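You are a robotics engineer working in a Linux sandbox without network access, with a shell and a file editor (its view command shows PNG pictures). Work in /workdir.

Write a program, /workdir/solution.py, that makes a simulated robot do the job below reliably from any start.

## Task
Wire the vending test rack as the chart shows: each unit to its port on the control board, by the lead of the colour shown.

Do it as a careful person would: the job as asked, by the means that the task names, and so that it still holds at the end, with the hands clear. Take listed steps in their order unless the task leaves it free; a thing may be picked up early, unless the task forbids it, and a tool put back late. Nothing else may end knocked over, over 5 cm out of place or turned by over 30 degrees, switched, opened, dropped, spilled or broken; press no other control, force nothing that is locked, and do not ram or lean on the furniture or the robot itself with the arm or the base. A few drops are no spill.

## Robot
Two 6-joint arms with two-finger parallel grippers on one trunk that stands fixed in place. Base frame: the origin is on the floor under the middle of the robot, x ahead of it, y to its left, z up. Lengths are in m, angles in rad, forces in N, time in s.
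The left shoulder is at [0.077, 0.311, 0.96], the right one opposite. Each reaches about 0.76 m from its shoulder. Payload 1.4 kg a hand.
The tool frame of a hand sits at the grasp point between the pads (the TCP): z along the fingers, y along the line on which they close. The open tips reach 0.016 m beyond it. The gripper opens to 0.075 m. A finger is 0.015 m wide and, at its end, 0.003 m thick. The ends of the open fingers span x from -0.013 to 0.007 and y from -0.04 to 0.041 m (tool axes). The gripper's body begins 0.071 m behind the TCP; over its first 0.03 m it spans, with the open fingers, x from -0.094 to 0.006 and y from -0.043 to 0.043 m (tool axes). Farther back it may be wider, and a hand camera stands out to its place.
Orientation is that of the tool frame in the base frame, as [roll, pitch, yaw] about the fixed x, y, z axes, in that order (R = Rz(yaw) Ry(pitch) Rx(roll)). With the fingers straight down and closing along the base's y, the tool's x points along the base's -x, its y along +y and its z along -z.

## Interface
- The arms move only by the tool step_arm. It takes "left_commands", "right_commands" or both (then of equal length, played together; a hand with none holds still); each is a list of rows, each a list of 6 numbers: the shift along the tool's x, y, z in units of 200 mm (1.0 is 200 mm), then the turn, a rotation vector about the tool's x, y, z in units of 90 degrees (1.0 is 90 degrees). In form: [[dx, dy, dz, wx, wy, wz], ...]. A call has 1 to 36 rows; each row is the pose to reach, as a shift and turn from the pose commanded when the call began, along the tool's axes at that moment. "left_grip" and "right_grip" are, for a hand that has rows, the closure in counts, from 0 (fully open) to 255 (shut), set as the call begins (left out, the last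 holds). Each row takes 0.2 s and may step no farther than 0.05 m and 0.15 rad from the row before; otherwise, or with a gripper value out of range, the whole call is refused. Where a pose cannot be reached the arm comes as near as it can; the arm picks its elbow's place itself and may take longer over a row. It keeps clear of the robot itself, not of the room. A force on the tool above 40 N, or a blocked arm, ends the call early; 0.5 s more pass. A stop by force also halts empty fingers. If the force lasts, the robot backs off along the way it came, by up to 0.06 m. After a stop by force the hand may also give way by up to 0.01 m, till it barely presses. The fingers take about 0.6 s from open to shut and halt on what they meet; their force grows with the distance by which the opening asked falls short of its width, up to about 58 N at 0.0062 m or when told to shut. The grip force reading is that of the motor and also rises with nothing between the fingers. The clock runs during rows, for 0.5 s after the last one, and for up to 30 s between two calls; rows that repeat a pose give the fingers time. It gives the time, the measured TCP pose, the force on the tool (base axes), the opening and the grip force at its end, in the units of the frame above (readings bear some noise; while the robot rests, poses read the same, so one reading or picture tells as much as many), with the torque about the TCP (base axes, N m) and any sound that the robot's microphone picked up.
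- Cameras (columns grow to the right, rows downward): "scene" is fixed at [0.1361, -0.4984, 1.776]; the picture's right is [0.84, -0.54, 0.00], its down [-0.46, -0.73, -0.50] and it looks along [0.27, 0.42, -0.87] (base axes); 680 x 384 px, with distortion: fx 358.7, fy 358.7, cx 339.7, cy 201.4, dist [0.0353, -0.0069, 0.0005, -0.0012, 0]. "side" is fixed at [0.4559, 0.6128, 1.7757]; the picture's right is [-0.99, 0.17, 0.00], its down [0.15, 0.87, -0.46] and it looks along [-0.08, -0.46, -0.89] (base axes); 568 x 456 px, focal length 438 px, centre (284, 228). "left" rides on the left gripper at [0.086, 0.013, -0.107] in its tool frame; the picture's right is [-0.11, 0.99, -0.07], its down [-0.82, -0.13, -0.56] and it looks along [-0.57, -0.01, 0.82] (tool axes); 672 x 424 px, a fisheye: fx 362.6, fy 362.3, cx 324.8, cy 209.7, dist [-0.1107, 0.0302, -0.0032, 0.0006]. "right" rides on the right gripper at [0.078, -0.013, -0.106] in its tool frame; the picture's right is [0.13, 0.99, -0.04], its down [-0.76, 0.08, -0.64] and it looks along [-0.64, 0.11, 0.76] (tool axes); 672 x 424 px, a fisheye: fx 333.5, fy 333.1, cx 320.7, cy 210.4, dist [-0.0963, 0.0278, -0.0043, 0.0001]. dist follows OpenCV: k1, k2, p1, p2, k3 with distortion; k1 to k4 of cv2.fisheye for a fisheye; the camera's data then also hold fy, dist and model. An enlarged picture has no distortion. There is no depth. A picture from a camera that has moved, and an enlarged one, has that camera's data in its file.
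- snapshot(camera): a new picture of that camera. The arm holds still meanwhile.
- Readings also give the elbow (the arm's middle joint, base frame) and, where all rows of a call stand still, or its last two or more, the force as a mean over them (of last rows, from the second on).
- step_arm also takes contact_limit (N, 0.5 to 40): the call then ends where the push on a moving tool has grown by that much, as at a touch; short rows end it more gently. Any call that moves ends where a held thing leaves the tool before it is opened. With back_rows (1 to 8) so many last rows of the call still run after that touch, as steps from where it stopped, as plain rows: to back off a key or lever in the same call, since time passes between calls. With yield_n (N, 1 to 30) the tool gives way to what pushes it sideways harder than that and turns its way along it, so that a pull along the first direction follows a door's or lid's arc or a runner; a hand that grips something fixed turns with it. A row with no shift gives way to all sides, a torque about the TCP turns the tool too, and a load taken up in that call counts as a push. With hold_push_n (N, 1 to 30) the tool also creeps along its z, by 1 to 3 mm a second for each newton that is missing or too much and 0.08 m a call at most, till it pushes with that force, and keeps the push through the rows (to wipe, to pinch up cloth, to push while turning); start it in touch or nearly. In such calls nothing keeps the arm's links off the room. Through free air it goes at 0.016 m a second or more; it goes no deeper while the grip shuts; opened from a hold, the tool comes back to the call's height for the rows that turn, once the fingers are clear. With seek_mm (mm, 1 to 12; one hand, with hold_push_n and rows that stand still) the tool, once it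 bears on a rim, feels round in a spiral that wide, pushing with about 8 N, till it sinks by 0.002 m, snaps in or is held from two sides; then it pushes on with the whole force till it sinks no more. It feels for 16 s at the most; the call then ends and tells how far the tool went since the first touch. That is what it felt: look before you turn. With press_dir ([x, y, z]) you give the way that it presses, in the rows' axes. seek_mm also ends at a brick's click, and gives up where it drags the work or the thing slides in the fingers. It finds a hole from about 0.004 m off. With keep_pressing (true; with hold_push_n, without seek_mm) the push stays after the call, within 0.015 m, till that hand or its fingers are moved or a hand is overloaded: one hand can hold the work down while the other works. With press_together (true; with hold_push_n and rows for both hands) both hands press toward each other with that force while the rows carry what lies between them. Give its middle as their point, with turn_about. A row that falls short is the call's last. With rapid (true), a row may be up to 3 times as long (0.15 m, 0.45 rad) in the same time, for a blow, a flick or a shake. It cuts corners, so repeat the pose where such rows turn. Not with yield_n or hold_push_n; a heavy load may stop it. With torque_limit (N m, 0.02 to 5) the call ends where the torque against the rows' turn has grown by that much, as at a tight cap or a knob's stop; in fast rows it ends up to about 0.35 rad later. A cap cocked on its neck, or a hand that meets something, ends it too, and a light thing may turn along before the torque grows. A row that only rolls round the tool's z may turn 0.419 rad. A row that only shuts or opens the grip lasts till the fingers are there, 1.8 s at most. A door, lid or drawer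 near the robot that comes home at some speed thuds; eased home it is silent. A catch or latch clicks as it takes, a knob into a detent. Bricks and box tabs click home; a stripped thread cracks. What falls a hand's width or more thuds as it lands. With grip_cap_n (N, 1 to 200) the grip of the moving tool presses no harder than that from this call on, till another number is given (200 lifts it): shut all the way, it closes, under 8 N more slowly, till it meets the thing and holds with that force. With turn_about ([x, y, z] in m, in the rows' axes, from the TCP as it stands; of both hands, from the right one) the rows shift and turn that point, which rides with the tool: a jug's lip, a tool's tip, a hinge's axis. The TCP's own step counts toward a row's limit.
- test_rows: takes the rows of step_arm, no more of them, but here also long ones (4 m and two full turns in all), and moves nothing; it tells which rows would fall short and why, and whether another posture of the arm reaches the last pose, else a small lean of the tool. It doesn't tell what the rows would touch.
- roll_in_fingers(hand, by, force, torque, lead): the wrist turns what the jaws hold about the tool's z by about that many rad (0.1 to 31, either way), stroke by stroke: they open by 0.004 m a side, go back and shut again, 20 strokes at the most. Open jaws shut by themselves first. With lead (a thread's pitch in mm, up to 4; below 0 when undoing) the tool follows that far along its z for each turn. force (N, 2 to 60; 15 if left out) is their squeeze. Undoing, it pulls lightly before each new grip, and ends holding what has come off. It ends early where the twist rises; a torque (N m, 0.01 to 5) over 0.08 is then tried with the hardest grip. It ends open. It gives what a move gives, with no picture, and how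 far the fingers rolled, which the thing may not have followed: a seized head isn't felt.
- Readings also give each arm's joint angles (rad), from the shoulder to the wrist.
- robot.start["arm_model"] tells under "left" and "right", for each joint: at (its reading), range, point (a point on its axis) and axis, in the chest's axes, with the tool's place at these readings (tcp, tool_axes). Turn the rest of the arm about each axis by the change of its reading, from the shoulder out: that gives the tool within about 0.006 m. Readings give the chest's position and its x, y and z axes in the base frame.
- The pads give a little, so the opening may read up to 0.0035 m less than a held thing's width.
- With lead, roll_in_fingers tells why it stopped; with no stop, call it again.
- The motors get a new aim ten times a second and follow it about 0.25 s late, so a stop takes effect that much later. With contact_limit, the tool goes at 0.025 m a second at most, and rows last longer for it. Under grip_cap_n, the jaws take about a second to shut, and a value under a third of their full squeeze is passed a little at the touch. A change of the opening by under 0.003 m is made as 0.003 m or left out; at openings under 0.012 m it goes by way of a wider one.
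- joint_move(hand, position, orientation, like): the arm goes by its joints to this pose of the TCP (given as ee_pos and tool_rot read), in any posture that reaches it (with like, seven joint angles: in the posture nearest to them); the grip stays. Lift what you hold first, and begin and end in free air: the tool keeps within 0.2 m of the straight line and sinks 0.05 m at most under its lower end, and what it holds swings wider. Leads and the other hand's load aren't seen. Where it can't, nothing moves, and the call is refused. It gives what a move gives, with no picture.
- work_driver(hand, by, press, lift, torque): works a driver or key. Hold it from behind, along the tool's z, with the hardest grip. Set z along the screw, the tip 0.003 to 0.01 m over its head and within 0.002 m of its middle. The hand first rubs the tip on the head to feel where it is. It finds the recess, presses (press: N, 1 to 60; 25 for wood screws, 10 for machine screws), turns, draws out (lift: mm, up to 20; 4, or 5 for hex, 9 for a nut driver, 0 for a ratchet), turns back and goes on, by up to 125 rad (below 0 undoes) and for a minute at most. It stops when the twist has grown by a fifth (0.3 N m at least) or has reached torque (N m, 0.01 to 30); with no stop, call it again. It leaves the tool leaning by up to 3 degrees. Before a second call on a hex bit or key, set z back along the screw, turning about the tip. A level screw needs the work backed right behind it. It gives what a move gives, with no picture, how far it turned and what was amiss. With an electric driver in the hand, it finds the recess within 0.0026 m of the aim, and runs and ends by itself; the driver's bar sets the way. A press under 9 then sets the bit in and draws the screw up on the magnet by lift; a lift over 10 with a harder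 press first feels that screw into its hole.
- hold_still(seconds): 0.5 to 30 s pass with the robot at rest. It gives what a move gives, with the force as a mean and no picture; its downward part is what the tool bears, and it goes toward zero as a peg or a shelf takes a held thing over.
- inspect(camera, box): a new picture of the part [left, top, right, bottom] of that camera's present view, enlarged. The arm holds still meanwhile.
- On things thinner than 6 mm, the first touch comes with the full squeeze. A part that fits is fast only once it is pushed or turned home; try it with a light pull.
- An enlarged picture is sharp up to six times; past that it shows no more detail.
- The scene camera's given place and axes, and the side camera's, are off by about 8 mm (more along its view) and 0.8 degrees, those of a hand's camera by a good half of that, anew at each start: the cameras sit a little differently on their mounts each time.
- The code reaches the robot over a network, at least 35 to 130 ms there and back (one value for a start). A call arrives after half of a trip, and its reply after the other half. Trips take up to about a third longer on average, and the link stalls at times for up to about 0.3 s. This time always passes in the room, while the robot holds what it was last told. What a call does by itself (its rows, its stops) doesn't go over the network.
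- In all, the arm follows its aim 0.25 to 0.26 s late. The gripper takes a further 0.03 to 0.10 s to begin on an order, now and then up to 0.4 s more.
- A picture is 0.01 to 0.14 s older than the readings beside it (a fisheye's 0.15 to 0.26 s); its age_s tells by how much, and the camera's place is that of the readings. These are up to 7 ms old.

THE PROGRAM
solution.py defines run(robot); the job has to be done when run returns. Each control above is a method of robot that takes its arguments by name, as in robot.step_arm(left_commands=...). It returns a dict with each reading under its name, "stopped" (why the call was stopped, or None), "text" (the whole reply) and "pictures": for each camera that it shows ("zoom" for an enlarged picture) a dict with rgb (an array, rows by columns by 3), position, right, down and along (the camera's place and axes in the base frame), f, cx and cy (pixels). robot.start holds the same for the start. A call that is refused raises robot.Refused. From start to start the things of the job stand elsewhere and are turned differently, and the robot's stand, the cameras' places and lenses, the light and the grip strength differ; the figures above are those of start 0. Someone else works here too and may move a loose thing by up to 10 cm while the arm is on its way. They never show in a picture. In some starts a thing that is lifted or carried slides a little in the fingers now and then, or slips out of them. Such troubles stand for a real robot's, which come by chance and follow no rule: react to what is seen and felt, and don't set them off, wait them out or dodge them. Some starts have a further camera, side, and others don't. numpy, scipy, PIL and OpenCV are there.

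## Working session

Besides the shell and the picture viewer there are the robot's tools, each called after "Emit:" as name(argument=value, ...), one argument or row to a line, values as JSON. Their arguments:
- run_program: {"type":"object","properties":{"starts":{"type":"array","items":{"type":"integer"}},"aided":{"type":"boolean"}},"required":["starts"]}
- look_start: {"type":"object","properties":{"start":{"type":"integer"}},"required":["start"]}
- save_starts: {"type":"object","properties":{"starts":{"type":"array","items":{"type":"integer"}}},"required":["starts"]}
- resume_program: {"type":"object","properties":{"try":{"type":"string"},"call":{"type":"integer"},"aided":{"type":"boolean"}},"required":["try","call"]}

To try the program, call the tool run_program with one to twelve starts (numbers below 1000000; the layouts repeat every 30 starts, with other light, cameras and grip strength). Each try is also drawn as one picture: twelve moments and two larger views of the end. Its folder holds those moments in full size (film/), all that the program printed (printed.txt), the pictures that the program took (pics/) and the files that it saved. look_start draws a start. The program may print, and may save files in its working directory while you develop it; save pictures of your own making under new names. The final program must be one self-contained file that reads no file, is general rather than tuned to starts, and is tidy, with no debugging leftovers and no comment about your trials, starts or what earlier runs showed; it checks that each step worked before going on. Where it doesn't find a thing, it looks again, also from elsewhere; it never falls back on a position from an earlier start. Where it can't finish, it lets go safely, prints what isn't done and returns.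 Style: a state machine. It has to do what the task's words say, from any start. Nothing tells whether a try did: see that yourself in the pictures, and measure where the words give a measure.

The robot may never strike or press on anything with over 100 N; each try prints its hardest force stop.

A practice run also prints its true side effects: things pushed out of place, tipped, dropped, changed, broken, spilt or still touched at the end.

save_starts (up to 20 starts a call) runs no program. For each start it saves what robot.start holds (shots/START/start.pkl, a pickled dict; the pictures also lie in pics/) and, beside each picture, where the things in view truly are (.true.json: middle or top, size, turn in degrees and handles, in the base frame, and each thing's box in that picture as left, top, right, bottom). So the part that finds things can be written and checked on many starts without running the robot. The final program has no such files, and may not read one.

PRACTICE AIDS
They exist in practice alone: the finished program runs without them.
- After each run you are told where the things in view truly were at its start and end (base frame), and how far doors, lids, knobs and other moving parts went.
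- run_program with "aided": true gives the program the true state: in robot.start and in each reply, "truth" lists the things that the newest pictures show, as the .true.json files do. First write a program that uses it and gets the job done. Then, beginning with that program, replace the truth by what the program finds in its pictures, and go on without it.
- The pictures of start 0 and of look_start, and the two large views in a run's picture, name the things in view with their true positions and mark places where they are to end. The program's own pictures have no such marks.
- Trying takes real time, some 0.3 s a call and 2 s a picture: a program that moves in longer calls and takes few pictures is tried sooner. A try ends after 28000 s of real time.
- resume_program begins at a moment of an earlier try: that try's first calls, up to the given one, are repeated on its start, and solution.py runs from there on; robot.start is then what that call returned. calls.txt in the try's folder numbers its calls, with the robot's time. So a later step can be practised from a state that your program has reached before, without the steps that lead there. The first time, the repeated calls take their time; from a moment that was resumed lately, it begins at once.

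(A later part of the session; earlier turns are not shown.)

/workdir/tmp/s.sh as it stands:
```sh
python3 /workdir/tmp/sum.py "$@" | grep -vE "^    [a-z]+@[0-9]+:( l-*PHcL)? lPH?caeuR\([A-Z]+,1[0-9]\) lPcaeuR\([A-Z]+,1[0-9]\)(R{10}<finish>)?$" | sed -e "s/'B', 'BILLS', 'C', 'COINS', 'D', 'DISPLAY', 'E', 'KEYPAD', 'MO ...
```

Emit:
run_program(
  starts=[6,36,66,96,306,89,359,329,1,38,68,325],
  aided=true,
)

```text
start 6: the program ran to its end; ended at 1273 s after 1059 calls; force stops 0; side effects: none; picture: runs/065_start6/film.png
truly, at the start (base frame, m): yellow lead middle [0.66, 0.441, 0.737]; yellow plug middle [0.768, 0.442, 0.741], turned -109.0 degrees; yellow plug middle [0.745, 0.375, 0.741], turned -109.0 degrees; blue lead middle [0.393, 0.116, 0.737]; blue plug middle [0.471, 0.156, 0.741], turned -86.0 degrees; blue plug middle [0.476, 0.087, 0.741], turned -86.0 degrees; green lead middle [0.388, -0.105, 0.737]; green plug middle [0.472, -0.077, 0.741], turned -94.0 degrees; green plug middle [0.467, -0.147, 0.741], turned -94.0 degrees; white lead middle [0.563, -0.254, 0.737]; white plug middle [0.677, -0.256, 0.742], turned -109.0 degrees; white plug middle [0.653, -0.323, 0.741], turned -109.0 degrees; red lead middle [0.577, -0.366, 0.737]; red plug middle [0.693, -0.399, 0.741], turned -123.0 degrees; red plug middle [0.656, -0.458, 0.741], turned -123.0 degrees
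truly, at the end (base frame, m): yellow lead middle [0.449, 0.203, 0.756]; yellow plug middle [0.54, 0.299, 0.779], turned -90.0 degrees; yellow plug middle [0.532, 0.1, 0.779], turned -94.0 degrees; blue lead middle [0.455, 0.178, 0.769]; blue plug middle [0.536, 0.21, 0.779], turned -92.0 degrees; blue plug middle [0.534, 0.14, 0.779], turned -92.0 degrees; green lead middle [0.445, -0.055, 0.769]; green plug middle [0.527, -0.024, 0.779], turned -93.0 degrees; green plug middle [0.524, -0.094, 0.779], turned -92.0 degrees; white lead middle [0.551, -0.302, 0.742]; white plug middle [0.681, -0.252, 0.742], turned -99.0 degrees; white plug middle [0.544, -0.422, 0.741], turned 133.0 degrees; red lead middle [0.43, -0.111, 0.755]; red plug middle [0.527, 0.017, 0.779], turned -91.0 degrees; red plug middle [0.517, -0.247, 0.779], turned -92.0 degrees

start 36: the program ran to its end; ended at 832 s after 727 calls; force stops 0; side effects: none; picture: runs/065_start36/film.png
truly, at the start (base frame, m): yellow lead middle [0.66, 0.441, 0.735]; yellow plug middle [0.768, 0.442, 0.739], turned -109.0 degrees; yellow plug middle [0.745, 0.375, 0.739], turned -109.0 degrees; blue lead middle [0.393, 0.116, 0.735]; blue plug middle [0.471, 0.156, 0.739], turned -86.0 degrees; blue plug middle [0.476, 0.087, 0.739], turned -86.0 degrees; green lead middle [0.388, -0.105, 0.735]; green plug middle [0.472, -0.077, 0.739], turned -94.0 degrees; green plug middle [0.467, -0.147, 0.739], turned -94.0 degrees; white lead middle [0.563, -0.254, 0.734]; white plug middle [0.677, -0.256, 0.739], turned -109.0 degrees; white plug middle [0.653, -0.323, 0.739], turned -109.0 degrees; red lead middle [0.577, -0.366, 0.734]; red plug middle [0.693, -0.399, 0.739], turned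 -123.0 degrees; red plug middle [0.656, -0.458, 0.739], turned -123.0 degrees
truly, at the end (base frame, m): yellow lead middle [0.434, 0.197, 0.754]; yellow plug middle [0.521, 0.297, 0.777], turned -88.0 degrees; yellow plug middle [0.521, 0.097, 0.777], turned -92.0 degrees; blue lead middle [0.44, 0.172, 0.766]; blue plug middle [0.521, 0.207, 0.777], turned -90.0 degrees; blue plug middle [0.52, 0.137, 0.777], turned -90.0 degrees; green lead middle [0.44, -0.062, 0.766]; green plug middle [0.521, -0.027, 0.777], turned -90.0 degrees; green plug middle [0.521, -0.097, 0.777], turned -90.0 degrees; white lead middle [0.441, -0.063, 0.751]; white plug middle [0.519, 0.055, 0.777], turned -89.0 degrees; white plug middle [0.518, -0.177, 0.776], turned -91.0 degrees; red lead middle [0.427, -0.118, 0.753]; red plug middle [0.519, 0.014, 0.777], turned -89.0 degrees; red plug middle [0.519, -0.25, 0.777], turned -90.0 degrees

start 66: the program ran to its end; ended at 1242 s after 1092 calls; force stops 0; side effects: none; picture: runs/065_start66/film.png
truly, at the start (base frame, m): yellow lead middle [0.66, 0.441, 0.74]; yellow plug middle [0.768, 0.442, 0.745], turned -109.0 degrees; yellow plug middle [0.745, 0.375, 0.745], turned -109.0 degrees; blue lead middle [0.393, 0.116, 0.741]; blue plug middle [0.471, 0.156, 0.745], turned -86.0 degrees; blue plug middle [0.476, 0.087, 0.745], turned -86.0 degrees; green lead middle [0.388, -0.105, 0.741]; green plug middle [0.472, -0.077, 0.745], turned -94.0 degrees; green plug middle [0.467, -0.147, 0.745], turned -94.0 degrees; white lead middle [0.563, -0.254, 0.74]; white plug middle [0.677, -0.256, 0.745], turned -109.0 degrees; white plug middle [0.653, -0.323, 0.745], turned -109.0 degrees; red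 lead middle [0.577, -0.366, 0.74]; red plug middle [0.693, -0.399, 0.745], turned -123.0 degrees; red plug middle [0.656, -0.458, 0.745], turned -123.0 degrees
truly, at the end (base frame, m): yellow lead middle [0.465, 0.207, 0.76]; yellow plug middle [0.558, 0.3, 0.782], turned -91.0 degrees; yellow plug middle [0.546, 0.101, 0.783], turned -96.0 degrees; blue lead middle [0.47, 0.181, 0.772]; blue plug middle [0.553, 0.211, 0.783], turned -94.0 degrees; blue plug middle [0.548, 0.141, 0.783], turned -94.0 degrees; green lead middle [0.455, -0.05, 0.772]; green plug middle [0.538, -0.022, 0.783], turned -95.0 degrees; green plug middle [0.534, -0.092, 0.783], turned -95.0 degrees; white lead middle [0.578, -0.3, 0.745]; white plug middle [0.679, -0.253, 0.745], turned -102.0 degrees; white plug middle [0.642, -0.349, 0.745], turned -162.0 degrees; red lead middle [0.438, -0.108, 0.76]; red plug middle [0.538, 0.018, 0.783], turned -93.0 degrees; red plug middle [0.522, -0.245, 0.783], turned -93.0 degrees

start 96: the program ran to its end; ended at 982 s after 919 calls; force stops 0; side effects: none; picture: runs/065_start96/film.png
truly, at the start (base frame, m): yellow lead middle [0.612, 0.493, 0.75]; yellow plug middle [0.72, 0.494, 0.754], turned -109.0 degrees; yellow plug middle [0.697, 0.427, 0.754], turned -109.0 degrees; blue lead middle [0.345, 0.168, 0.75]; blue plug middle [0.423, 0.208, 0.754], turned -86.0 degrees; blue plug middle [0.428, 0.139, 0.754], turned -86.0 degrees; green lead middle [0.34, -0.053, 0.75]; green plug middle [0.424, -0.025, 0.754], turned -94.0 degrees; green plug middle [0.419, -0.095, 0.754], turned -94.0 degrees; white lead middle [0.515, -0.202, 0.75]; white plug middle [0.629, -0.204, 0.755], turned -109.0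 degrees; white plug middle [0.605, -0.271, 0.754], turned -109.0 degrees; red lead middle [0.529, -0.314, 0.75]; red plug middle [0.645, -0.347, 0.754], turned -123.0 degrees; red plug middle [0.608, -0.406, 0.754], turned -123.0 degrees
truly, at the end (base frame, m): yellow lead middle [0.421, 0.264, 0.769]; yellow plug middle [0.517, 0.355, 0.792], turned -94.0 degrees; yellow plug middle [0.498, 0.156, 0.792], turned -97.0 degrees; blue lead middle [0.425, 0.238, 0.782]; blue plug middle [0.509, 0.265, 0.792], turned -95.0 degrees; blue plug middle [0.502, 0.196, 0.792], turned -95.0 degrees; green lead middle [0.404, 0.003, 0.775]; green plug middle [0.486, 0.033, 0.792], turned -96.0 degrees; green plug middle [0.479, -0.037, 0.792], turned -95.0 degrees; white lead middle [0.401, 0.01, 0.777]; white plug middle [0.492, 0.114, 0.792], turned -95.0 degrees; white plug middle [0.469, -0.117, 0.792], turned -97.0 degrees; red lead middle [0.385, -0.042, 0.77]; red plug middle [0.488, 0.074, 0.792], turned -95.0 degrees; red plug middle [0.462, -0.189, 0.792], turned -95.0 degrees

start 306: the program ran to its end; ended at 1057 s after 945 calls; force stops 0; side effects: none; picture: runs/065_start306/film.png
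truly, at the start (base frame, m): yellow lead middle [0.66, 0.441, 0.739]; yellow plug middle [0.768, 0.442, 0.744], turned -109.0 degrees; yellow plug middle [0.745, 0.375, 0.744], turned -109.0 degrees; blue lead middle [0.393, 0.116, 0.74]; blue plug middle [0.471, 0.156, 0.744], turned -86.0 degrees; blue plug middle [0.476, 0.087, 0.744], turned -86.0 degrees; green lead middle [0.388, -0.105, 0.74]; green plug middle [0.472, -0.077, 0.744], turned -94.0 degrees; green plug middle [0.467, -0.147, 0.744], turned -94.0 degrees; white lead middle [0.563, -0.254, 0.739]; white plug middle [0.677, -0.256, 0.744], turned -109.0 degrees; white plug middle [0.653, -0.323, 0.744], turned -109.0 degrees; red lead middle [0.577, -0.366, 0.739]; red plug middle [0.693, -0.399, 0.744], turned -123.0 degrees; red plug middle [0.656, -0.458, 0.744], turned -123.0 degrees
truly, at the end (base frame, m): yellow lead middle [0.433, 0.196, 0.759]; yellow plug middle [0.52, 0.296, 0.781], turned -88.0 degrees; yellow plug middle [0.52, 0.096, 0.782], turned -92.0 degrees; blue lead middle [0.44, 0.171, 0.771]; blue plug middle [0.52, 0.206, 0.781], turned -90.0 degrees; blue plug middle [0.52, 0.136, 0.781], turned -90.0 degrees; green lead middle [0.439, -0.062, 0.771]; green plug middle [0.52, -0.027, 0.781], turned -90.0 degrees; green plug middle [0.519, -0.098, 0.781], turned -90.0 degrees; white lead middle [0.446, -0.063, 0.758]; white plug middle [0.517, -0.178, 0.782], turned 89.0 degrees; white plug middle [0.518, 0.054, 0.782], turned -89.0 degrees; red lead middle [0.426, -0.119, 0.758]; red plug middle [0.518, 0.013, 0.782], turned -89.0 degrees; red plug middle [0.517, -0.251, 0.782], turned -90.0 degrees

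start 89: the program ran to its end; ended at 937 s after 800 calls; force stops 0; side effects: none; picture: runs/065_start89/film.png
truly, at the start (base frame, m): yellow lead middle [0.655, 0.146, 0.736]; yellow plug middle [0.72, 0.233, 0.741], turned -55.0 degrees; yellow plug middle [0.759, 0.175, 0.741], turned -55.0 degrees; blue lead middle [0.406, 0.049, 0.737]; blue plug middle [0.486, 0.087, 0.741], turned -88.0 degrees; blue plug middle [0.488, 0.017, 0.741], turned -88.0 degrees; green lead middle [0.387, -0.231, 0.737]; green plug middle [0.463, -0.185, 0.741], turned -82.0 degrees; green plug middle [0.473, -0.255, 0.741], turned -82.0 degrees; white lead middle [0.639, -0.412, 0.736]; white plug middle [0.74, -0.345, 0.741], turned -98.0 degrees; white plug middle [0.73, -0.415, 0.741], turned -99.0 degrees; red lead middle [0.661, -0.611, 0.736]; red plug middle [0.744, -0.524, 0.741], turned -60.0 degrees; red plug middle [0.778, -0.585, 0.741], turned -60.0 degrees; vending test rack middle [0.583, -0.08, 0.797], turned -89.0 degrees
truly, at the end (base frame, m): yellow lead middle [0.43, 0.086, 0.776]; yellow plug middle [0.521, -0.014, 0.778], turned 90.0 degrees; yellow plug middle [0.517, 0.186, 0.778], turned 93.0 degrees; blue lead middle [0.44, 0.06, 0.768]; blue plug middle [0.52, 0.096, 0.778], turned -89.0 degrees; blue plug middle [0.521, 0.026, 0.778], turned -89.0 degrees; green lead middle [0.443, -0.173, 0.768]; green plug middle [0.523, -0.137, 0.778], turned -90.0 degrees; green plug middle [0.524, -0.207, 0.778], turned -90.0 degrees; white lead middle [0.438, -0.186, 0.757]; white plug middle [0.52, -0.056, 0.778], turned -89.0 degrees; white plug middle [0.523, -0.288, 0.778], turned -90.0 degrees; red lead middle [0.43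, -0.229, 0.756]; red plug middle [0.52, -0.097, 0.779], turned -88.0 degrees; red plug middle [0.524, -0.361, 0.779], turned -89.0 degrees

start 359: the program ran to its end; ended at 810 s after 732 calls; force stops 0; side effects: none; picture: runs/065_start359/film.png
truly, at the start (base frame, m): yellow lead middle [0.655, 0.146, 0.739]; yellow plug middle [0.72, 0.233, 0.743], turned -55.0 degrees; yellow plug middle [0.759, 0.175, 0.743], turned -55.0 degrees; blue lead middle [0.406, 0.049, 0.739]; blue plug middle [0.486, 0.087, 0.743], turned -88.0 degrees; blue plug middle [0.488, 0.017, 0.743], turned -88.0 degrees; green lead middle [0.387, -0.231, 0.739]; green plug middle [0.463, -0.185, 0.743], turned -82.0 degrees; green plug middle [0.473, -0.255, 0.743], turned -82.0 degrees; white lead middle [0.639, -0.412, 0.739]; white plug middle [0.74, -0.345, 0.743], turned -98.0 degrees; white plug middle [0.73, -0.415, 0.743], turned -99.0 degrees; red lead middle [0.661, -0.611, 0.738]; red plug middle [0.744, -0.524, 0.743], turned -60.0 degrees; red plug middle [0.778, -0.585, 0.743], turned -60.0 degrees; vending test rack middle [0.583, -0.08, 0.799], turned -89.0 degrees
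truly, at the end (base frame, m): yellow lead middle [0.435, 0.085, 0.757]; yellow plug middle [0.518, 0.186, 0.781], turned -88.0 degrees; yellow plug middle [0.521, -0.014, 0.781], turned -91.0 degrees; blue lead middle [0.439, 0.061, 0.771]; blue plug middle [0.52, 0.097, 0.781], turned -90.0 degrees; blue plug middle [0.52, 0.026, 0.781], turned -89.0 degrees; green lead middle [0.443, -0.174, 0.771]; green plug middle [0.523, -0.137, 0.781], turned -89.0 degrees; green plug middle [0.524, -0.207, 0.781], turned -89.0 degrees; white lead middle [0.439, -0.186, 0.759]; white plug middle [0.52, -0.056, 0.781], turned -89.0 degrees; white plug middle [0.523, -0.288, 0.781], turned -90.0 degrees; red lead middle [0.43, -0.229, 0.759]; red plug middle [0.521, -0.097, 0.781], turned -88.0 degrees; red plug middle [0.524, -0.361, 0.781], turned -89.0 degrees

start 329: the program ran to its end; ended at 750 s after 636 calls; force stops 0; side effects: none; picture: runs/065_start329/film.png
truly, at the start (base frame, m): yellow lead middle [0.606, 0.246, 0.748]; yellow plug middle [0.67, 0.333, 0.752], turned -55.0 degrees; yellow plug middle [0.71, 0.275, 0.752], turned -55.0 degrees; blue lead middle [0.357, 0.149, 0.748]; blue plug middle [0.436, 0.187, 0.752], turned -88.0 degrees; blue plug middle [0.439, 0.117, 0.752], turned -88.0 degrees; green lead middle [0.338, -0.13, 0.748]; green plug middle [0.414, -0.085, 0.752], turned -82.0 degrees; green plug middle [0.423, -0.154, 0.752], turned -82.0 degrees; white lead middle [0.589, -0.312, 0.748]; white plug middle [0.69, -0.245, 0.752], turned -98.0 degrees; white plug middle [0.68, -0.315, 0.752], turned -99.0 degrees; red lead middle [0.611, -0.511, 0.748]; red plug middle [0.695, -0.424, 0.752], turned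 -60.0 degrees; red plug middle [0.729, -0.484, 0.752], turned -60.0 degrees
truly, at the end (base frame, m): yellow lead middle [0.393, 0.181, 0.765]; yellow plug middle [0.476, 0.287, 0.79], turned -89.0 degrees; yellow plug middle [0.476, 0.086, 0.79], turned -91.0 degrees; blue lead middle [0.396, 0.162, 0.78]; blue plug middle [0.476, 0.197, 0.79], turned -90.0 degrees; blue plug middle [0.476, 0.127, 0.79], turned -90.0 degrees; green lead middle [0.395, -0.071, 0.78]; green plug middle [0.476, -0.037, 0.79], turned -91.0 degrees; green plug middle [0.476, -0.107, 0.79], turned -90.0 degrees; white lead middle [0.391, -0.083, 0.767]; white plug middle [0.475, 0.045, 0.79], turned -89.0 degrees; white plug middle [0.475, -0.188, 0.79], turned -91.0 degrees; red lead middle [0.383, -0.127, 0.767]; red plug middle [0.475, 0.004, 0.79], turned -89.0 degrees; red plug middle [0.475, -0.26, 0.79], turned -90.0 degrees

start 1: the program ran to its end; ended at 928 s after 759 calls; force stops 0; side effects: vr white lead a on the floor; vr white lead b on the floor; picture: runs/065_start1/film.png
truly, at the start (base frame, m): yellow lead middle [0.605, 0.386, 0.741]; yellow plug middle [0.684, 0.422, 0.745], turned -64.0 degrees; yellow plug middle [0.714, 0.359, 0.745], turned -64.0 degrees; blue lead middle [0.413, 0.141, 0.741]; blue plug middle [0.488, 0.188, 0.745], turned -82.0 degrees; blue plug middle [0.498, 0.118, 0.745], turned -82.0 degrees; green lead middle [0.427, -0.077, 0.741]; green plug middle [0.505, -0.036, 0.745], turned -85.0 degrees; green plug middle [0.511, -0.105, 0.745], turned -85.0 degrees; white lead middle [0.681, -0.253, 0.741]; white plug middle [0.785, -0.208, 0.745], turned -85.0 degrees; white plug middle [0.791, -0.278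, 0.745], turned -85.0 degrees; red lead middle [0.76, -0.512, 0.731]; red plug middle [0.835, -0.422, 0.745], turned -55.0 degrees; red plug middle [0.876, -0.479, 0.745], turned -55.0 degrees
truly, at the end (base frame, m): yellow lead middle [0.465, 0.224, 0.768]; yellow plug middle [0.544, 0.312, 0.783], turned -87.0 degrees; yellow plug middle [0.55, 0.112, 0.783], turned -89.0 degrees; blue lead middle [0.468, 0.187, 0.768]; blue plug middle [0.547, 0.223, 0.783], turned -89.0 degrees; blue plug middle [0.548, 0.153, 0.783], turned -89.0 degrees; green lead middle [0.473, -0.048, 0.773]; green plug middle [0.553, -0.011, 0.783], turned -89.0 degrees; green plug middle [0.554, -0.081, 0.783], turned -88.0 degrees; white lead middle [0.441, -0.196, 0.003]; white plug middle [0.33, -0.231, 0.006], turned 60.0 degrees; white plug middle [0.356, -0.153, 0.006], turned 126.0 degrees; red lead middle [0.76, -0.512, 0.731]; red plug middle [0.835, -0.422, 0.745], turned -55.0 degrees; red plug middle [0.876, -0.479, 0.745], turned -55.0 degrees

start 38: the program ran to its end; ended at 1486 s after 1180 calls; force stops 0; side effects: none; picture: runs/065_start38/film.png
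truly, at the start (base frame, m): yellow lead middle [0.696, 0.332, 0.736]; yellow plug middle [0.804, 0.328, 0.74], turned -111.0 degrees; yellow plug middle [0.779, 0.263, 0.74], turned -111.0 degrees; blue lead middle [0.425, 0.111, 0.736]; blue plug middle [0.507, 0.145, 0.74], turned -91.0 degrees; blue plug middle [0.506, 0.075, 0.74], turned -91.0 degrees; green lead middle [0.427, -0.12, 0.736]; green plug middle [0.509, -0.086, 0.74], turned -91.0 degrees; green plug middle [0.508, -0.156, 0.74], turned -91.0 degrees; white lead middle [0.683, -0.268, 0.736]; white plug middle [0.789, -0.227, 0.74], turned -87.0 degrees; white plug middle [0.793, -0.297, 0.74], turned -87.0 degrees; red lead middle [0.645, -0.521, 0.733]; red plug middle [0.748, -0.458, 0.74], turned -75.0 degrees; red plug middle [0.766, -0.526, 0.74], turned -75.0 degrees
truly, at the end (base frame, m): yellow lead middle [0.469, 0.196, 0.771]; yellow plug middle [0.547, 0.281, 0.778], turned -86.0 degrees; yellow plug middle [0.552, 0.082, 0.778], turned -90.0 degrees; blue lead middle [0.472, 0.157, 0.772]; blue plug middle [0.549, 0.192, 0.778], turned -88.0 degrees; blue plug middle [0.552, 0.123, 0.778], turned -89.0 degrees; green lead middle [0.475, -0.078, 0.767]; green plug middle [0.555, -0.042, 0.778], turned -89.0 degrees; green plug middle [0.557, -0.112, 0.778], turned -89.0 degrees; white lead middle [0.469, -0.068, 0.755]; white plug middle [0.552, 0.04, 0.778], turned -88.0 degrees; white plug middle [0.557, -0.193, 0.778], turned -89.0 degrees; red lead middle [0.463, -0.134, 0.755]; red plug middle [0.552, -0.001, 0.778], turned -88.0 degrees; red plug middle [0.558, -0.265, 0.778], turned -89.0 degrees

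start 68: the program ran to its end; ended at 1502 s after 1304 calls; force stops 1, the hardest at 40 N; side effects: none; picture: runs/065_start68/film.png
truly, at the start (base frame, m): yellow lead middle [0.696, 0.332, 0.734]; yellow plug middle [0.804, 0.328, 0.738], turned -111.0 degrees; yellow plug middle [0.779, 0.263, 0.738], turned -111.0 degrees; blue lead middle [0.425, 0.111, 0.734]; blue plug middle [0.507, 0.145, 0.738], turned -91.0 degrees; blue plug middle [0.506, 0.075, 0.738], turned -91.0 degrees; green lead middle [0.427, -0.12, 0.734]; green plug middle [0.509, -0.086, 0.738], turned -91.0 degrees; green plug middle [0.508, -0.156, 0.738], turned -91.0 degrees; white lead middle [0.683, -0.268, 0.734]; white plug middle [0.789, -0.227, 0.738], turned -87.0 degrees; white plug middle [0.793, -0.297, 0.738], turned -87.0 degrees; red lead middle [0.645, -0.521, 0.731]; red plug middle [0.748, -0.458, 0.738], turned -75.0 degrees; red plug middle [0.766, -0.526, 0.738], turned -75.0 degrees; vending test rack middle [0.604, 0.018, 0.794], turned -91.0 degrees
truly, at the end (base frame, m): yellow lead middle [0.484, 0.196, 0.75]; yellow plug middle [0.549, 0.28, 0.775], turned -87.0 degrees; yellow plug middle [0.558, 0.079, 0.776], turned -88.0 degrees; blue lead middle [0.487, 0.203, 0.761]; blue plug middle [0.476, 0.279, 0.749], turned 116.0 degrees; blue plug middle [0.557, 0.12, 0.776], turned -88.0 degrees; green lead middle [0.485, -0.083, 0.766]; green plug middle [0.564, -0.044, 0.776], turned -87.0 degrees; green plug middle [0.567, -0.114, 0.776], turned -87.0 degrees; white lead middle [0.684, -0.268, 0.734]; white plug middle [0.789, -0.227, 0.738], turned -87.0 degrees; white plug middle [0.794, -0.297, 0.738], turned -87.0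 degrees; red lead middle [0.474, -0.14, 0.753]; red plug middle [0.561, -0.004, 0.776], turned -86.0 degrees; red plug middle [0.573, -0.267, 0.776], turned -88.0 degrees

start 325: the program ran to its end; ended at 625 s after 543 calls; force stops 0; side effects: none; picture: runs/065_start325/film.png
truly, at the start (base frame, m): yellow lead middle [0.44, 0.402, 0.735]; yellow plug middle [0.544, 0.431, 0.74], turned -93.0 degrees; yellow plug middle [0.54, 0.361, 0.74], turned -93.0 degrees; blue lead middle [0.338, 0.12, 0.735]; blue plug middle [0.418, 0.159, 0.74], turned -88.0 degrees; blue plug middle [0.421, 0.089, 0.74], turned -88.0 degrees; green lead middle [0.335, -0.043, 0.735]; green plug middle [0.42, -0.016, 0.74], turned -96.0 degrees; green plug middle [0.413, -0.085, 0.74], turned -96.0 degrees; white lead middle [0.592, -0.217, 0.758]; white plug middle [0.667, -0.25, 0.74], turned -109.0 degrees; white plug middle [0.643, -0.315, 0.739], turned -110.0 degrees; red lead middle [0.568, -0.452, 0.735]; red plug middle [0.688, -0.454, 0.74], turned -108.0 degrees; red plug middle [0.666, -0.521, 0.74], turned -108.0 degrees; vending test rack middle [0.528, 0.009, 0.795], turned -89.0 degrees
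truly, at the end (base frame, m): yellow lead middle [0.376, 0.173, 0.755]; yellow plug middle [0.461, 0.275, 0.777], turned -88.0 degrees; yellow plug middle [0.465, 0.074, 0.777], turned -90.0 degrees; blue lead middle [0.383, 0.148, 0.767]; blue plug middle [0.463, 0.185, 0.777], turned -89.0 degrees; blue plug middle [0.464, 0.115, 0.777], turned -89.0 degrees; green lead middle [0.387, -0.085, 0.767]; green plug middle [0.467, -0.049, 0.777], turned -89.0 degrees; green plug middle [0.469, -0.119, 0.777], turned -89.0 degrees; white lead middle [0.383, -0.092, 0.759]; white plug middle [0.469, -0.2, 0.777], turned 90.0 degrees; white plug middle [0.464, 0.033, 0.777], turned 92.0 degrees; red lead middle [0.375, -0.142, 0.754]; red plug middle [0.464, -0.008, 0.777], turned -88.0 degrees; red plug middle [0.47, -0.272, 0.778], turned -89.0 degrees
```

```bash
cd /workdir; sh tmp/s.sh 065 | cut -c1-420; cat tmp/sum.py | head -40
```

```text
065_start1 [758] t=925 rt=1311 
    yellow@190: l--PHcL lPcaeuR(B,16) lPcaeuR(CO,-)GuR(CO,12)
    white@326: l-----------Ds l-PHFFT l---Ds lDFs lPHcL l l l
    red@627: l---------------------------------------------------<sweep> l---------------------------------------------------<sweep> l-------------------------------<sweep> l---------------------------------------------------<sweep> l---------------------------------------------------<sweep> l---------------------------------------------------<sweep> l---------------------------------------------------<sweep> l------
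    END ['A', 'B', 'BILLS', 'COINS', 'E', 'KEYPAD'] 6
065_start6 [1058] t=1270 rt=2100 
    green@118: lPcaebababaeuR(E,14) lPcaeuR(BI,16)
    white@342: l--PHFFT l<plan_prop>P<prop>D<unprop>s l--PHFFFFT l---------------------------Ds l--P--PHFFFFT l<sweep> l--P--P--PW l--PW
    red@939: lPHcaeuR(D,16) lPcaeuR(MO,16)RRRRRRRR<finish>
    END ['A', 'B', 'BILLS', 'COINS', 'D', 'E', 'KEYPAD', 'MOTOR'] 8
065_start36 [726] t=829 rt=1319 
    yellow@187: l------Ds lPHcaeuR(B,14) lPcabaeuR(CO,14)
    white@327: l--PHFFT l<plan_prop>P<prop>D<unprop>s lPHcaeuR(C,16) lPcaeuR(DI,14)
    OK 10
065_start38 [1179] t=1482 rt=2466 
    yellow@193: l-----------Ds l--PHFcL l--PcaeuR(CO,16) l---DFFFFT l<plan_prop>-DFFFFT l<plan_prop>-DFFT l<plan_prop>-DFT l<plan_prop>-DFT l<plan_prop>-Ds lPW lPcaeuR(B,16)
    white@760: l--------------------------------------------------<sweep> l--------------------------------<sweep> l--------------------------------<sweep> l--------------------------------<sweep> l--------------------------------<sweep> l--------Ds l-PHFcL l-PcL lPcaeuR(C,16) lPcaeuR(DI,14)
    red@1026: l-----Ds lPHcaeuR(D,16) lPcaeuR(MO,16)RRRRRRRRRR<finish>
    OK 10
065_start66 [1091] t=1239 rt=2180 
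    blue@45: lPcaeuR(KE,16) lPcaeuR(A,14)GuR(A,-)
    yellow@217: l------Ds lPHcaeuR(B,16) lPcaeuR(CO,16)
    white@341: l--PHFFT l<plan_prop>P<prop>D<unprop>s l--PHFFFFT l-DFFFFT l<sweep> l-PHFFT l--DFT l<sweep> l-PHFT
    red@977: lPHcaeuR(D,16) lPcaeuR(MO,12)RRRRRRRR<finish>
    END ['A', 'B', 'BILLS', 'COINS', 'D', 'E', 'KEYPAD', 'MOTOR'] 8
065_start68 [1303] t=1499 rt=2564 
    blue@45: lPcaebaeuR(KE,16) lPcaeuR(A,18)
    yellow@213: l------------Ds l--PHFcL l--PcaeuR(CO,14) l---DFFFFT l<plan_prop>-DFFFFT l<plan_prop>-Ds l<plan_prop>-Ds lPcaeuR(B,14)
    white@696: l----------------------------------<sweep> l----------------------------<sweep> l----------------------------<sweep> l------------------------------<sweep> l--------------------------------<sweep> l----------------------------<sweep> l------------------------------<sweep> l----------------------------<sweep>
    red@808: l-------Ds lPHcaeuR(D,18) lPcabaeuR(MO,16)RRRRRRR000
    blue@975: l-PcL lPc?a?XL lPc?a?XL lPW l<plan_unplugging>G<unplug>HcL lPHc?L lPc?a?XL lPcaeuR(A,16) lPc?a?XL lPWRGuR(CO,-)<finish>
    END ['A', 'B', 'BILLS', 'COINS', 'D', 'E', 'MOTOR'] 7
065_start89 [799] t=934 rt=1402 
    yellow@198: l-------------------<sweep> l----PHFcL lPHcL lPcaeuR(CO,14) lPcaeuR(B,14)
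    white@415: l-----Ds lPW l-PW l-PW l-PW l-PW l-PW l-PW l-PHcL lPcaeuR(C,16) lPcaeuR(DI,16)
    red@641: l--------------------Ds lPHcaeuR(D,16) lPcaeuR(MO,16)RRRRRRRRRR<finish>
    OK 10
065_start96 [918] t=979 rt=1648 
    blue@45: lPcaeuR(KE,14) lPcabaeuR(A,14)
    green@130: lPcaebabaeuR(E,-)GuR(E,12) lPcaebabaebabaeuR(BI,14)
    white@412: l-PW l-PW l-PHFFFT l<plan_prop>-DFs lPHFT lDFs lPHcL lPcaeuR(C,18) lPcaeuR(DI,12)
    OK 10
065_start306 [944] t=1054 rt=1702 
    white@302: l--PHFFT l<plan_prop>P<prop> l<plan_prop>P<prop> l<plan_prop>P<prop>D<unprop>s l---Ds lPHFcaeuR(C,12) lPcaeuR(DI,14)
    OK 10
065_start325 [542] t=622 rt=962 
    white@288: l-PHcL lPcaeuR(C,14) l-PcL lPW lPcaeuR(DI,14)
    OK 10
065_start329 [635] t=747 rt=1160 
    yellow@191: l--PHFcL lPcaeuR(B,14) lPcaebaeuR(CO,14)
    white@349: l-PH!FT lDs lPHcaeuR(C,16) lPcaeuR(DI,18)
    OK 10
065_start359 [731] t=806 rt=1282 
    green@116: lPcaeuR(E,14) lPcabaeuR(BI,18)
    yellow@211: l-------------------<sweep> l----PHFcL lPHc?L lPcaebaeuR(CO,14) lPcaeuR(B,12)
    red@549: l-------Ds lPHcababaeuR(D,16) lPcaeuR(MO,16)RRRRRRRRRR<finish>
    OK 10
import sys,re,glob
ab=dict(CHOOSE_LEAD='',LOCATE='l',PLAN='',PICK='P',CARRY='c',ALIGN='a',ENTER='e',PUSH='u',CHECK='R',DRAG='D',PLAN_DRAG='',SET_ASIDE='s',PUT_BACK='T',BACK_OUT='b',REGRIP='G',HOIST='H',LAY_DOWN='L',RECOVER='X',FREE='F',LAND='',WITHDRAW='W')
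for p in sys.argv[1:]:
  for d in sorted(glob.glob(f'/workdir/runs/{p}*'),key=lambda d:int(d.split('start')[1])):
    o='';col=None;last=''
    for l in open(d+'/out.txt'):
        m=re.match(r'\[(\d+)\] t=(\d+) rt=(\d+) (\w+) (\w+) (\w+)',l)
        if m:
            if m[4]=='LOCATE' and m[5]!=col: col=m[5];o+=f'\n    {col}@{m[1]}:'
            o+=(' ' if m[4]=='LOCATE' else '')+ab.get(m[4],f'<{m[4].lower()}>' if col else '');last=m[0]
            if m[4]=='CHECK':o+=f'({m[6][:2]},{F})' if F else '';F=''
        elif 'press' in l:
            if 'snap' in l and F=='-':F=re.search(r' F (\S+)',l)[1]
        elif '!!' in l and ' None ' not in l:o+='!'
        elif 'plan_grasp None' in l:o+='-'
        elif 'measure_hold False' in l:o+='?'
        elif 'in_socket None' in l:o+='0'
        elif 'sight_rack False' in l:o+='#'
        elif 'centre_camera False' in l:o+=' nocentre'
        elif l.startswith('END') or 'Error' in l or 'Refused' in l:o+='\n    '+l.strip()[-70:]
        if m and m[4] in('ENTER','REGRIP'):F='-'
    print(d.split('/')[-1],last,o)
```

```bash
cd /workdir && cat tmp/o.py tmp/mv.py; grep -nE "^\[" runs/065_start6/out.txt | awk '/white/' | cut -c1-200 | head -40
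```

```text
import sys,re
d,a,b=sys.argv[1:4];n=0
for l in open(f'/workdir/runs/{d}/out.txt'):
    m=re.match(r'\[(\d+)\]',l)
    if m:n=int(m[1])
    if int(a)<=n<int(b):print(re.sub(r' +',' ',re.sub(r'( r?t=\d+|rpy|True )','',l.rstrip())).replace('[ ','[').replace(' ]',']'))
import sys,glob;sys.path.insert(0,'/workdir/dev')
from harness import *
d=sys.argv[1];fs=[]
for a in sys.argv[2:]:
    lo,hi=(map(int,a.split('-')) if '-' in a else (int(a),int(a)))
    fs+=[f for f in sorted(glob.glob(f'/workdir/runs/{d}/v/*.pkl')) if lo<=int(f.split('/')[-1][:4])<=hi]
vs=[loadview(f) for f in fs]
ims=[cv2.resize(v.rgb[::-1,::-1],(420,int(420*v.rgb.shape[0]/v.rgb.shape[1])),interpolation=cv2.INTER_AREA) for v in vs]
montage(ims,4 if len(ims)>6 else 3,'/workdir/tmp/m.png',labels=[f.split('/')[-1][:-4] for f in fs]);print(len(fs))
251:[342] t=392 rt=591 LOCATE white COINS 
253:[346] t=399 rt=598 PLAN white COINS ([ 153.  -284.2    8. ] rpy[  0.   2. -18.], [ 130.1 -351.7    7. ] rpy[  0.   0. -18.])
257:[346] t=399 rt=598 PICK white None 
262:[353] t=409 rt=608 HOIST white None 
264:[357] t=413 rt=617 FREE white None 
289:[397] t=461 rt=690 FREE white None 
290:[397] t=461 rt=690 PUT_BACK white None ([ 152.  -284.3    8. ] rpy[  0.   2. -18.], [ 101.1 -347.2   71. ] rpy[ 0.  1. -7.])
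292:[402] t=468 rt=700 CHOOSE_LEAD white None ([ 152.  -284.3    8. ] rpy[  0.   2. -18.], [ 128.1 -350.7   11. ] rpy[  0. -17.  -8.])
293:[402] t=468 rt=700 LOCATE white None 
295:[406] t=474 rt=706 PLAN_DRAG white None 
297:[416] t=485 rt=717 PLAN_PROP white None 
299:[416] t=485 rt=717 PICK white None 
304:[425] t=498 rt=729 PROP white None 
331:[477] t=557 rt=842 DRAG white None ([ 154.  -284.2    8. ] rpy[ -0.   2. -17.], [  64.  -343.8   10. ] rpy[  0. -11.  63.])
334:[487] t=572 rt=865 UNPROP white None 
370:[535] t=626 rt=1015 SET_ASIDE white None 
372:[539] t=630 rt=1025 CHOOSE_LEAD white None ([ 153. -281.    7.] rpy[  0.   0. -22.], [  96. -344.    7.] rpy[ 0.  0. 98.])
373:[539] t=630 rt=1025 LOCATE white None 
375:[543] t=636 rt=1030 PLAN white None ([ 153. -281.    7.] rpy[  0.   0. -22.], [  96. -344.    7.] rpy[ 0.  0. 98.])
379:[543] t=636 rt=1031 PICK white None 
384:[552] t=648 rt=1042 HOIST white None 
386:[563] t=658 rt=1065 FREE white None 
412:[611] t=714 rt=1160 FREE white None 
426:[647] t=761 rt=1235 FREE white None 
449:[694] t=816 rt=1326 FREE white None 
450:[694] t=816 rt=1326 PUT_BACK white None ([ 151.7 -275.6    7. ] rpy[  0.   1. -12.], [  49.3 -382.3  176. ] rpy[-0.  9. 82.])
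452:[703] t=826 rt=1351 CHOOSE_LEAD white None ([ 151.7 -276.6    7. ] rpy[  0.   1. -12.], [ 117.7 -361.9    7. ] rpy[  0.   0. -61.])
453:[703] t=826 rt=1351 LOCATE white None 
455:[707] t=834 rt=1357 PLAN_DRAG white None 
484:[717] t=845 rt=1370 DRAG white None ([ 151.7 -276.6    7. ] rpy[  0.   1. -12.], [ 117.7 -361.9    7. ] rpy[  0.   0. -61.])
487:[731] t=864 rt=1408 SET_ASIDE white None 
489:[734] t=868 rt=1414 CHOOSE_LEAD white None ([ 151.7 -276.6    7. ] rpy[  0.   1. -12.], [  99.4 -382.5    7. ] rpy[  0.   0. -67.])
490:[734] t=868 rt=1414 LOCATE white None 
493:[739] t=874 rt=1420 PLAN white None ([ 151.7 -276.6    7. ] rpy[  0.   1. -12.], [  99.4 -382.5    7. ] rpy[  0.   0. -67.])
497:[739] t=874 rt=1421 PICK white None 
499:[741] t=879 rt=1425 PLAN white None ([ 151.7 -276.6    7. ] rpy[  0.   1. -12.], [  99.4 -382.5    7. ] rpy[  0.   0. -67.])
503:[741] t=879 rt=1425 PICK white None 
508:[748] t=890 rt=1437 HOIST white None 
510:[761] t=902 rt=1468 FREE white None 
532:[807] t=956 rt=1575 FREE white None 
```

```bash
cd /workdir && python3 tmp/o.py 065_start6 406 540 | grep -v tip_rack | cut -c1-220; python3 tmp/o.py 065_start6 487 535 | grep tip_rack | tail -2; echo; for s in 36 66 306; do n=$(grep -m1 " DRAG white" runs/065_start$s/out.txt | sed 's/^\[\([0-9]*\).*/\1/'); python3 tmp/o.py 065_start$s $n $((n+75)) | awk '/tip_rack/{l=$0;next}{if(l)print l;l="";print}' | cut -c1-170 | head -12; echo; done; python3 tmp/mv.py 065_start6 406-416 539-543
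```

```text
[406] PLAN_DRAG white None
 plan_grasp (twist -1.7] [0. 0. 28.] hold [-10.3 0. 11.] [180. 40. 180.] open 0.034 plug [-32.7 -284.2 3.5] [0. 0. -60.], [20. -400. 12.] [0. 0. -54.])
[416] PLAN_PROP white None
 plan_grasp (twist -1.1] [0. 0. 24.] hold [-10.9 0. 10.4] [180. 43. 180.] open 0.036 plug [126.1 -349.5 8.5] [-0.9 14.8 -12.], [60. -319. 7.] [0. 0. 82.])
[416] PICK white None
 confirm ([122.8 -352. 5.6] [2.2 17. -12.4], 0.79)
 settle [3.7 -0.2 3.3]
 confirm ([123.3 -351.8 6.] [-0. 16.5 -12.5], 0.89)
 settle [-1.5 0.9 -1.8]
[425] PROP white None
 pull [60. -358. 34.]
 settle [1.7 -0.1 0.5]
 settle [-0. -2.8 -1.5]
 sight_rack W [526.1 36.4 733.7] [-0. 0.1 -0.5]
[477] DRAG white None ([154. -284.2 8.] [-0. 2. -17.], [64. -343.8 10.] [0. -11. 63.])
 settle [-0.3 -0.2 -1.1]
 pull False [-34. -306. 33.]
[487] UNPROP white None
 pull False [-33. -308. 31.]
 pull False [-22. -324. 30.]
 sight_rack W [523.5 32.6 732.2] [-0. 0.1 0.3]
[535] SET_ASIDE white None
 pull False [-24. -321. 29.]
[539] CHOOSE_LEAD white None ([153. -281. 7.] [0. 0. -22.], [96. -344. 7.] [0. 0. 98.])
[539] LOCATE white None
 sight_rack W [521.3 35.2 733.3] [0. 0.1 1.]
 tip_rack 31.0 [52.3 252.4 147.4] lag 0.093 [17. 1. 0.] 0.0122
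 tip_rack 32.0 [52.5 252.1 147.4] lag 0.087 [10. 2. 0.] 0.0121

[456] DRAG white None ([145. -287. 8.] [0. 0. -19.], [61. -323. 8.] [0. -1. 82.])
 settle [-0.6 -0.9 -1.5]
 pull [12. -389. 38.]
[468] UNPROP white None
 pull [84. -429. 28.]
 tip_rack 22.0 [50.5 251.4 147.7] lag 0.053 [13. -2. 1.] 0.0119
 pull [90. -549. 32.]
 sight_rack W [527.1 33.5 730.2] [-0. 0.1 -0.2]
[509] SET_ASIDE white None
 pull [15. -392. 19.]
[517] CHOOSE_LEAD white None ([185. -294. 7.] [0. 0. 22.], [142. -423. 7.] [0. -2. -8.])
[517] LOCATE white None

[471] DRAG white None ([152. -284.3 7.] [-0. 3. -17.], [59.4 -363.9 11.] [0. -2. 51.])
 settle [0.1 0.8 0.3]
 pull False [-30. -308. 32.]
[481] UNPROP white None
 pull False [-16. -319. 25.]
 tip_rack 23.0 [20.8 258. 141.5] lag 0.021 [10. -3. 1.] 0.0117
 pull False [-13. -323. 25.]
 sight_rack W [527.7 32.2 735.5] [-0. 0.1 0.6]
[515] SET_ASIDE white None
 pull False [-19. -320. 26.]
[519] CHOOSE_LEAD white None ([141. -287.6 8.] [-0. 4. -20.], [86.7 -361.7 7.] [0. 0. 94.])
[519] LOCATE white None

[570] DRAG white None ([145. -286. 8.] [0. 0. -18.], [61. -320. 8.] [0. -1. 81.])
 settle [-1.5 1.1 -1.2]
 pull [9. -395. 38.]
[583] UNPROP white None
 pull [88. -429. 30.]
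 pull False [89. -469. 20.]
 sight_rack W [519.8 32.1 732.5] [-0.1 0.1 -0.3]
[607] SET_ASIDE white None
 pull [11. -397. 21.]
[613] CHOOSE_LEAD white None ([120. -254. 8.] [0. 8. 47.], [109. -315. 7.] [0. -1. 50.])
[613] LOCATE white None
 sight_rack W [519.1 35.1 732.9] [0.1 0.1 0.5]

8
```

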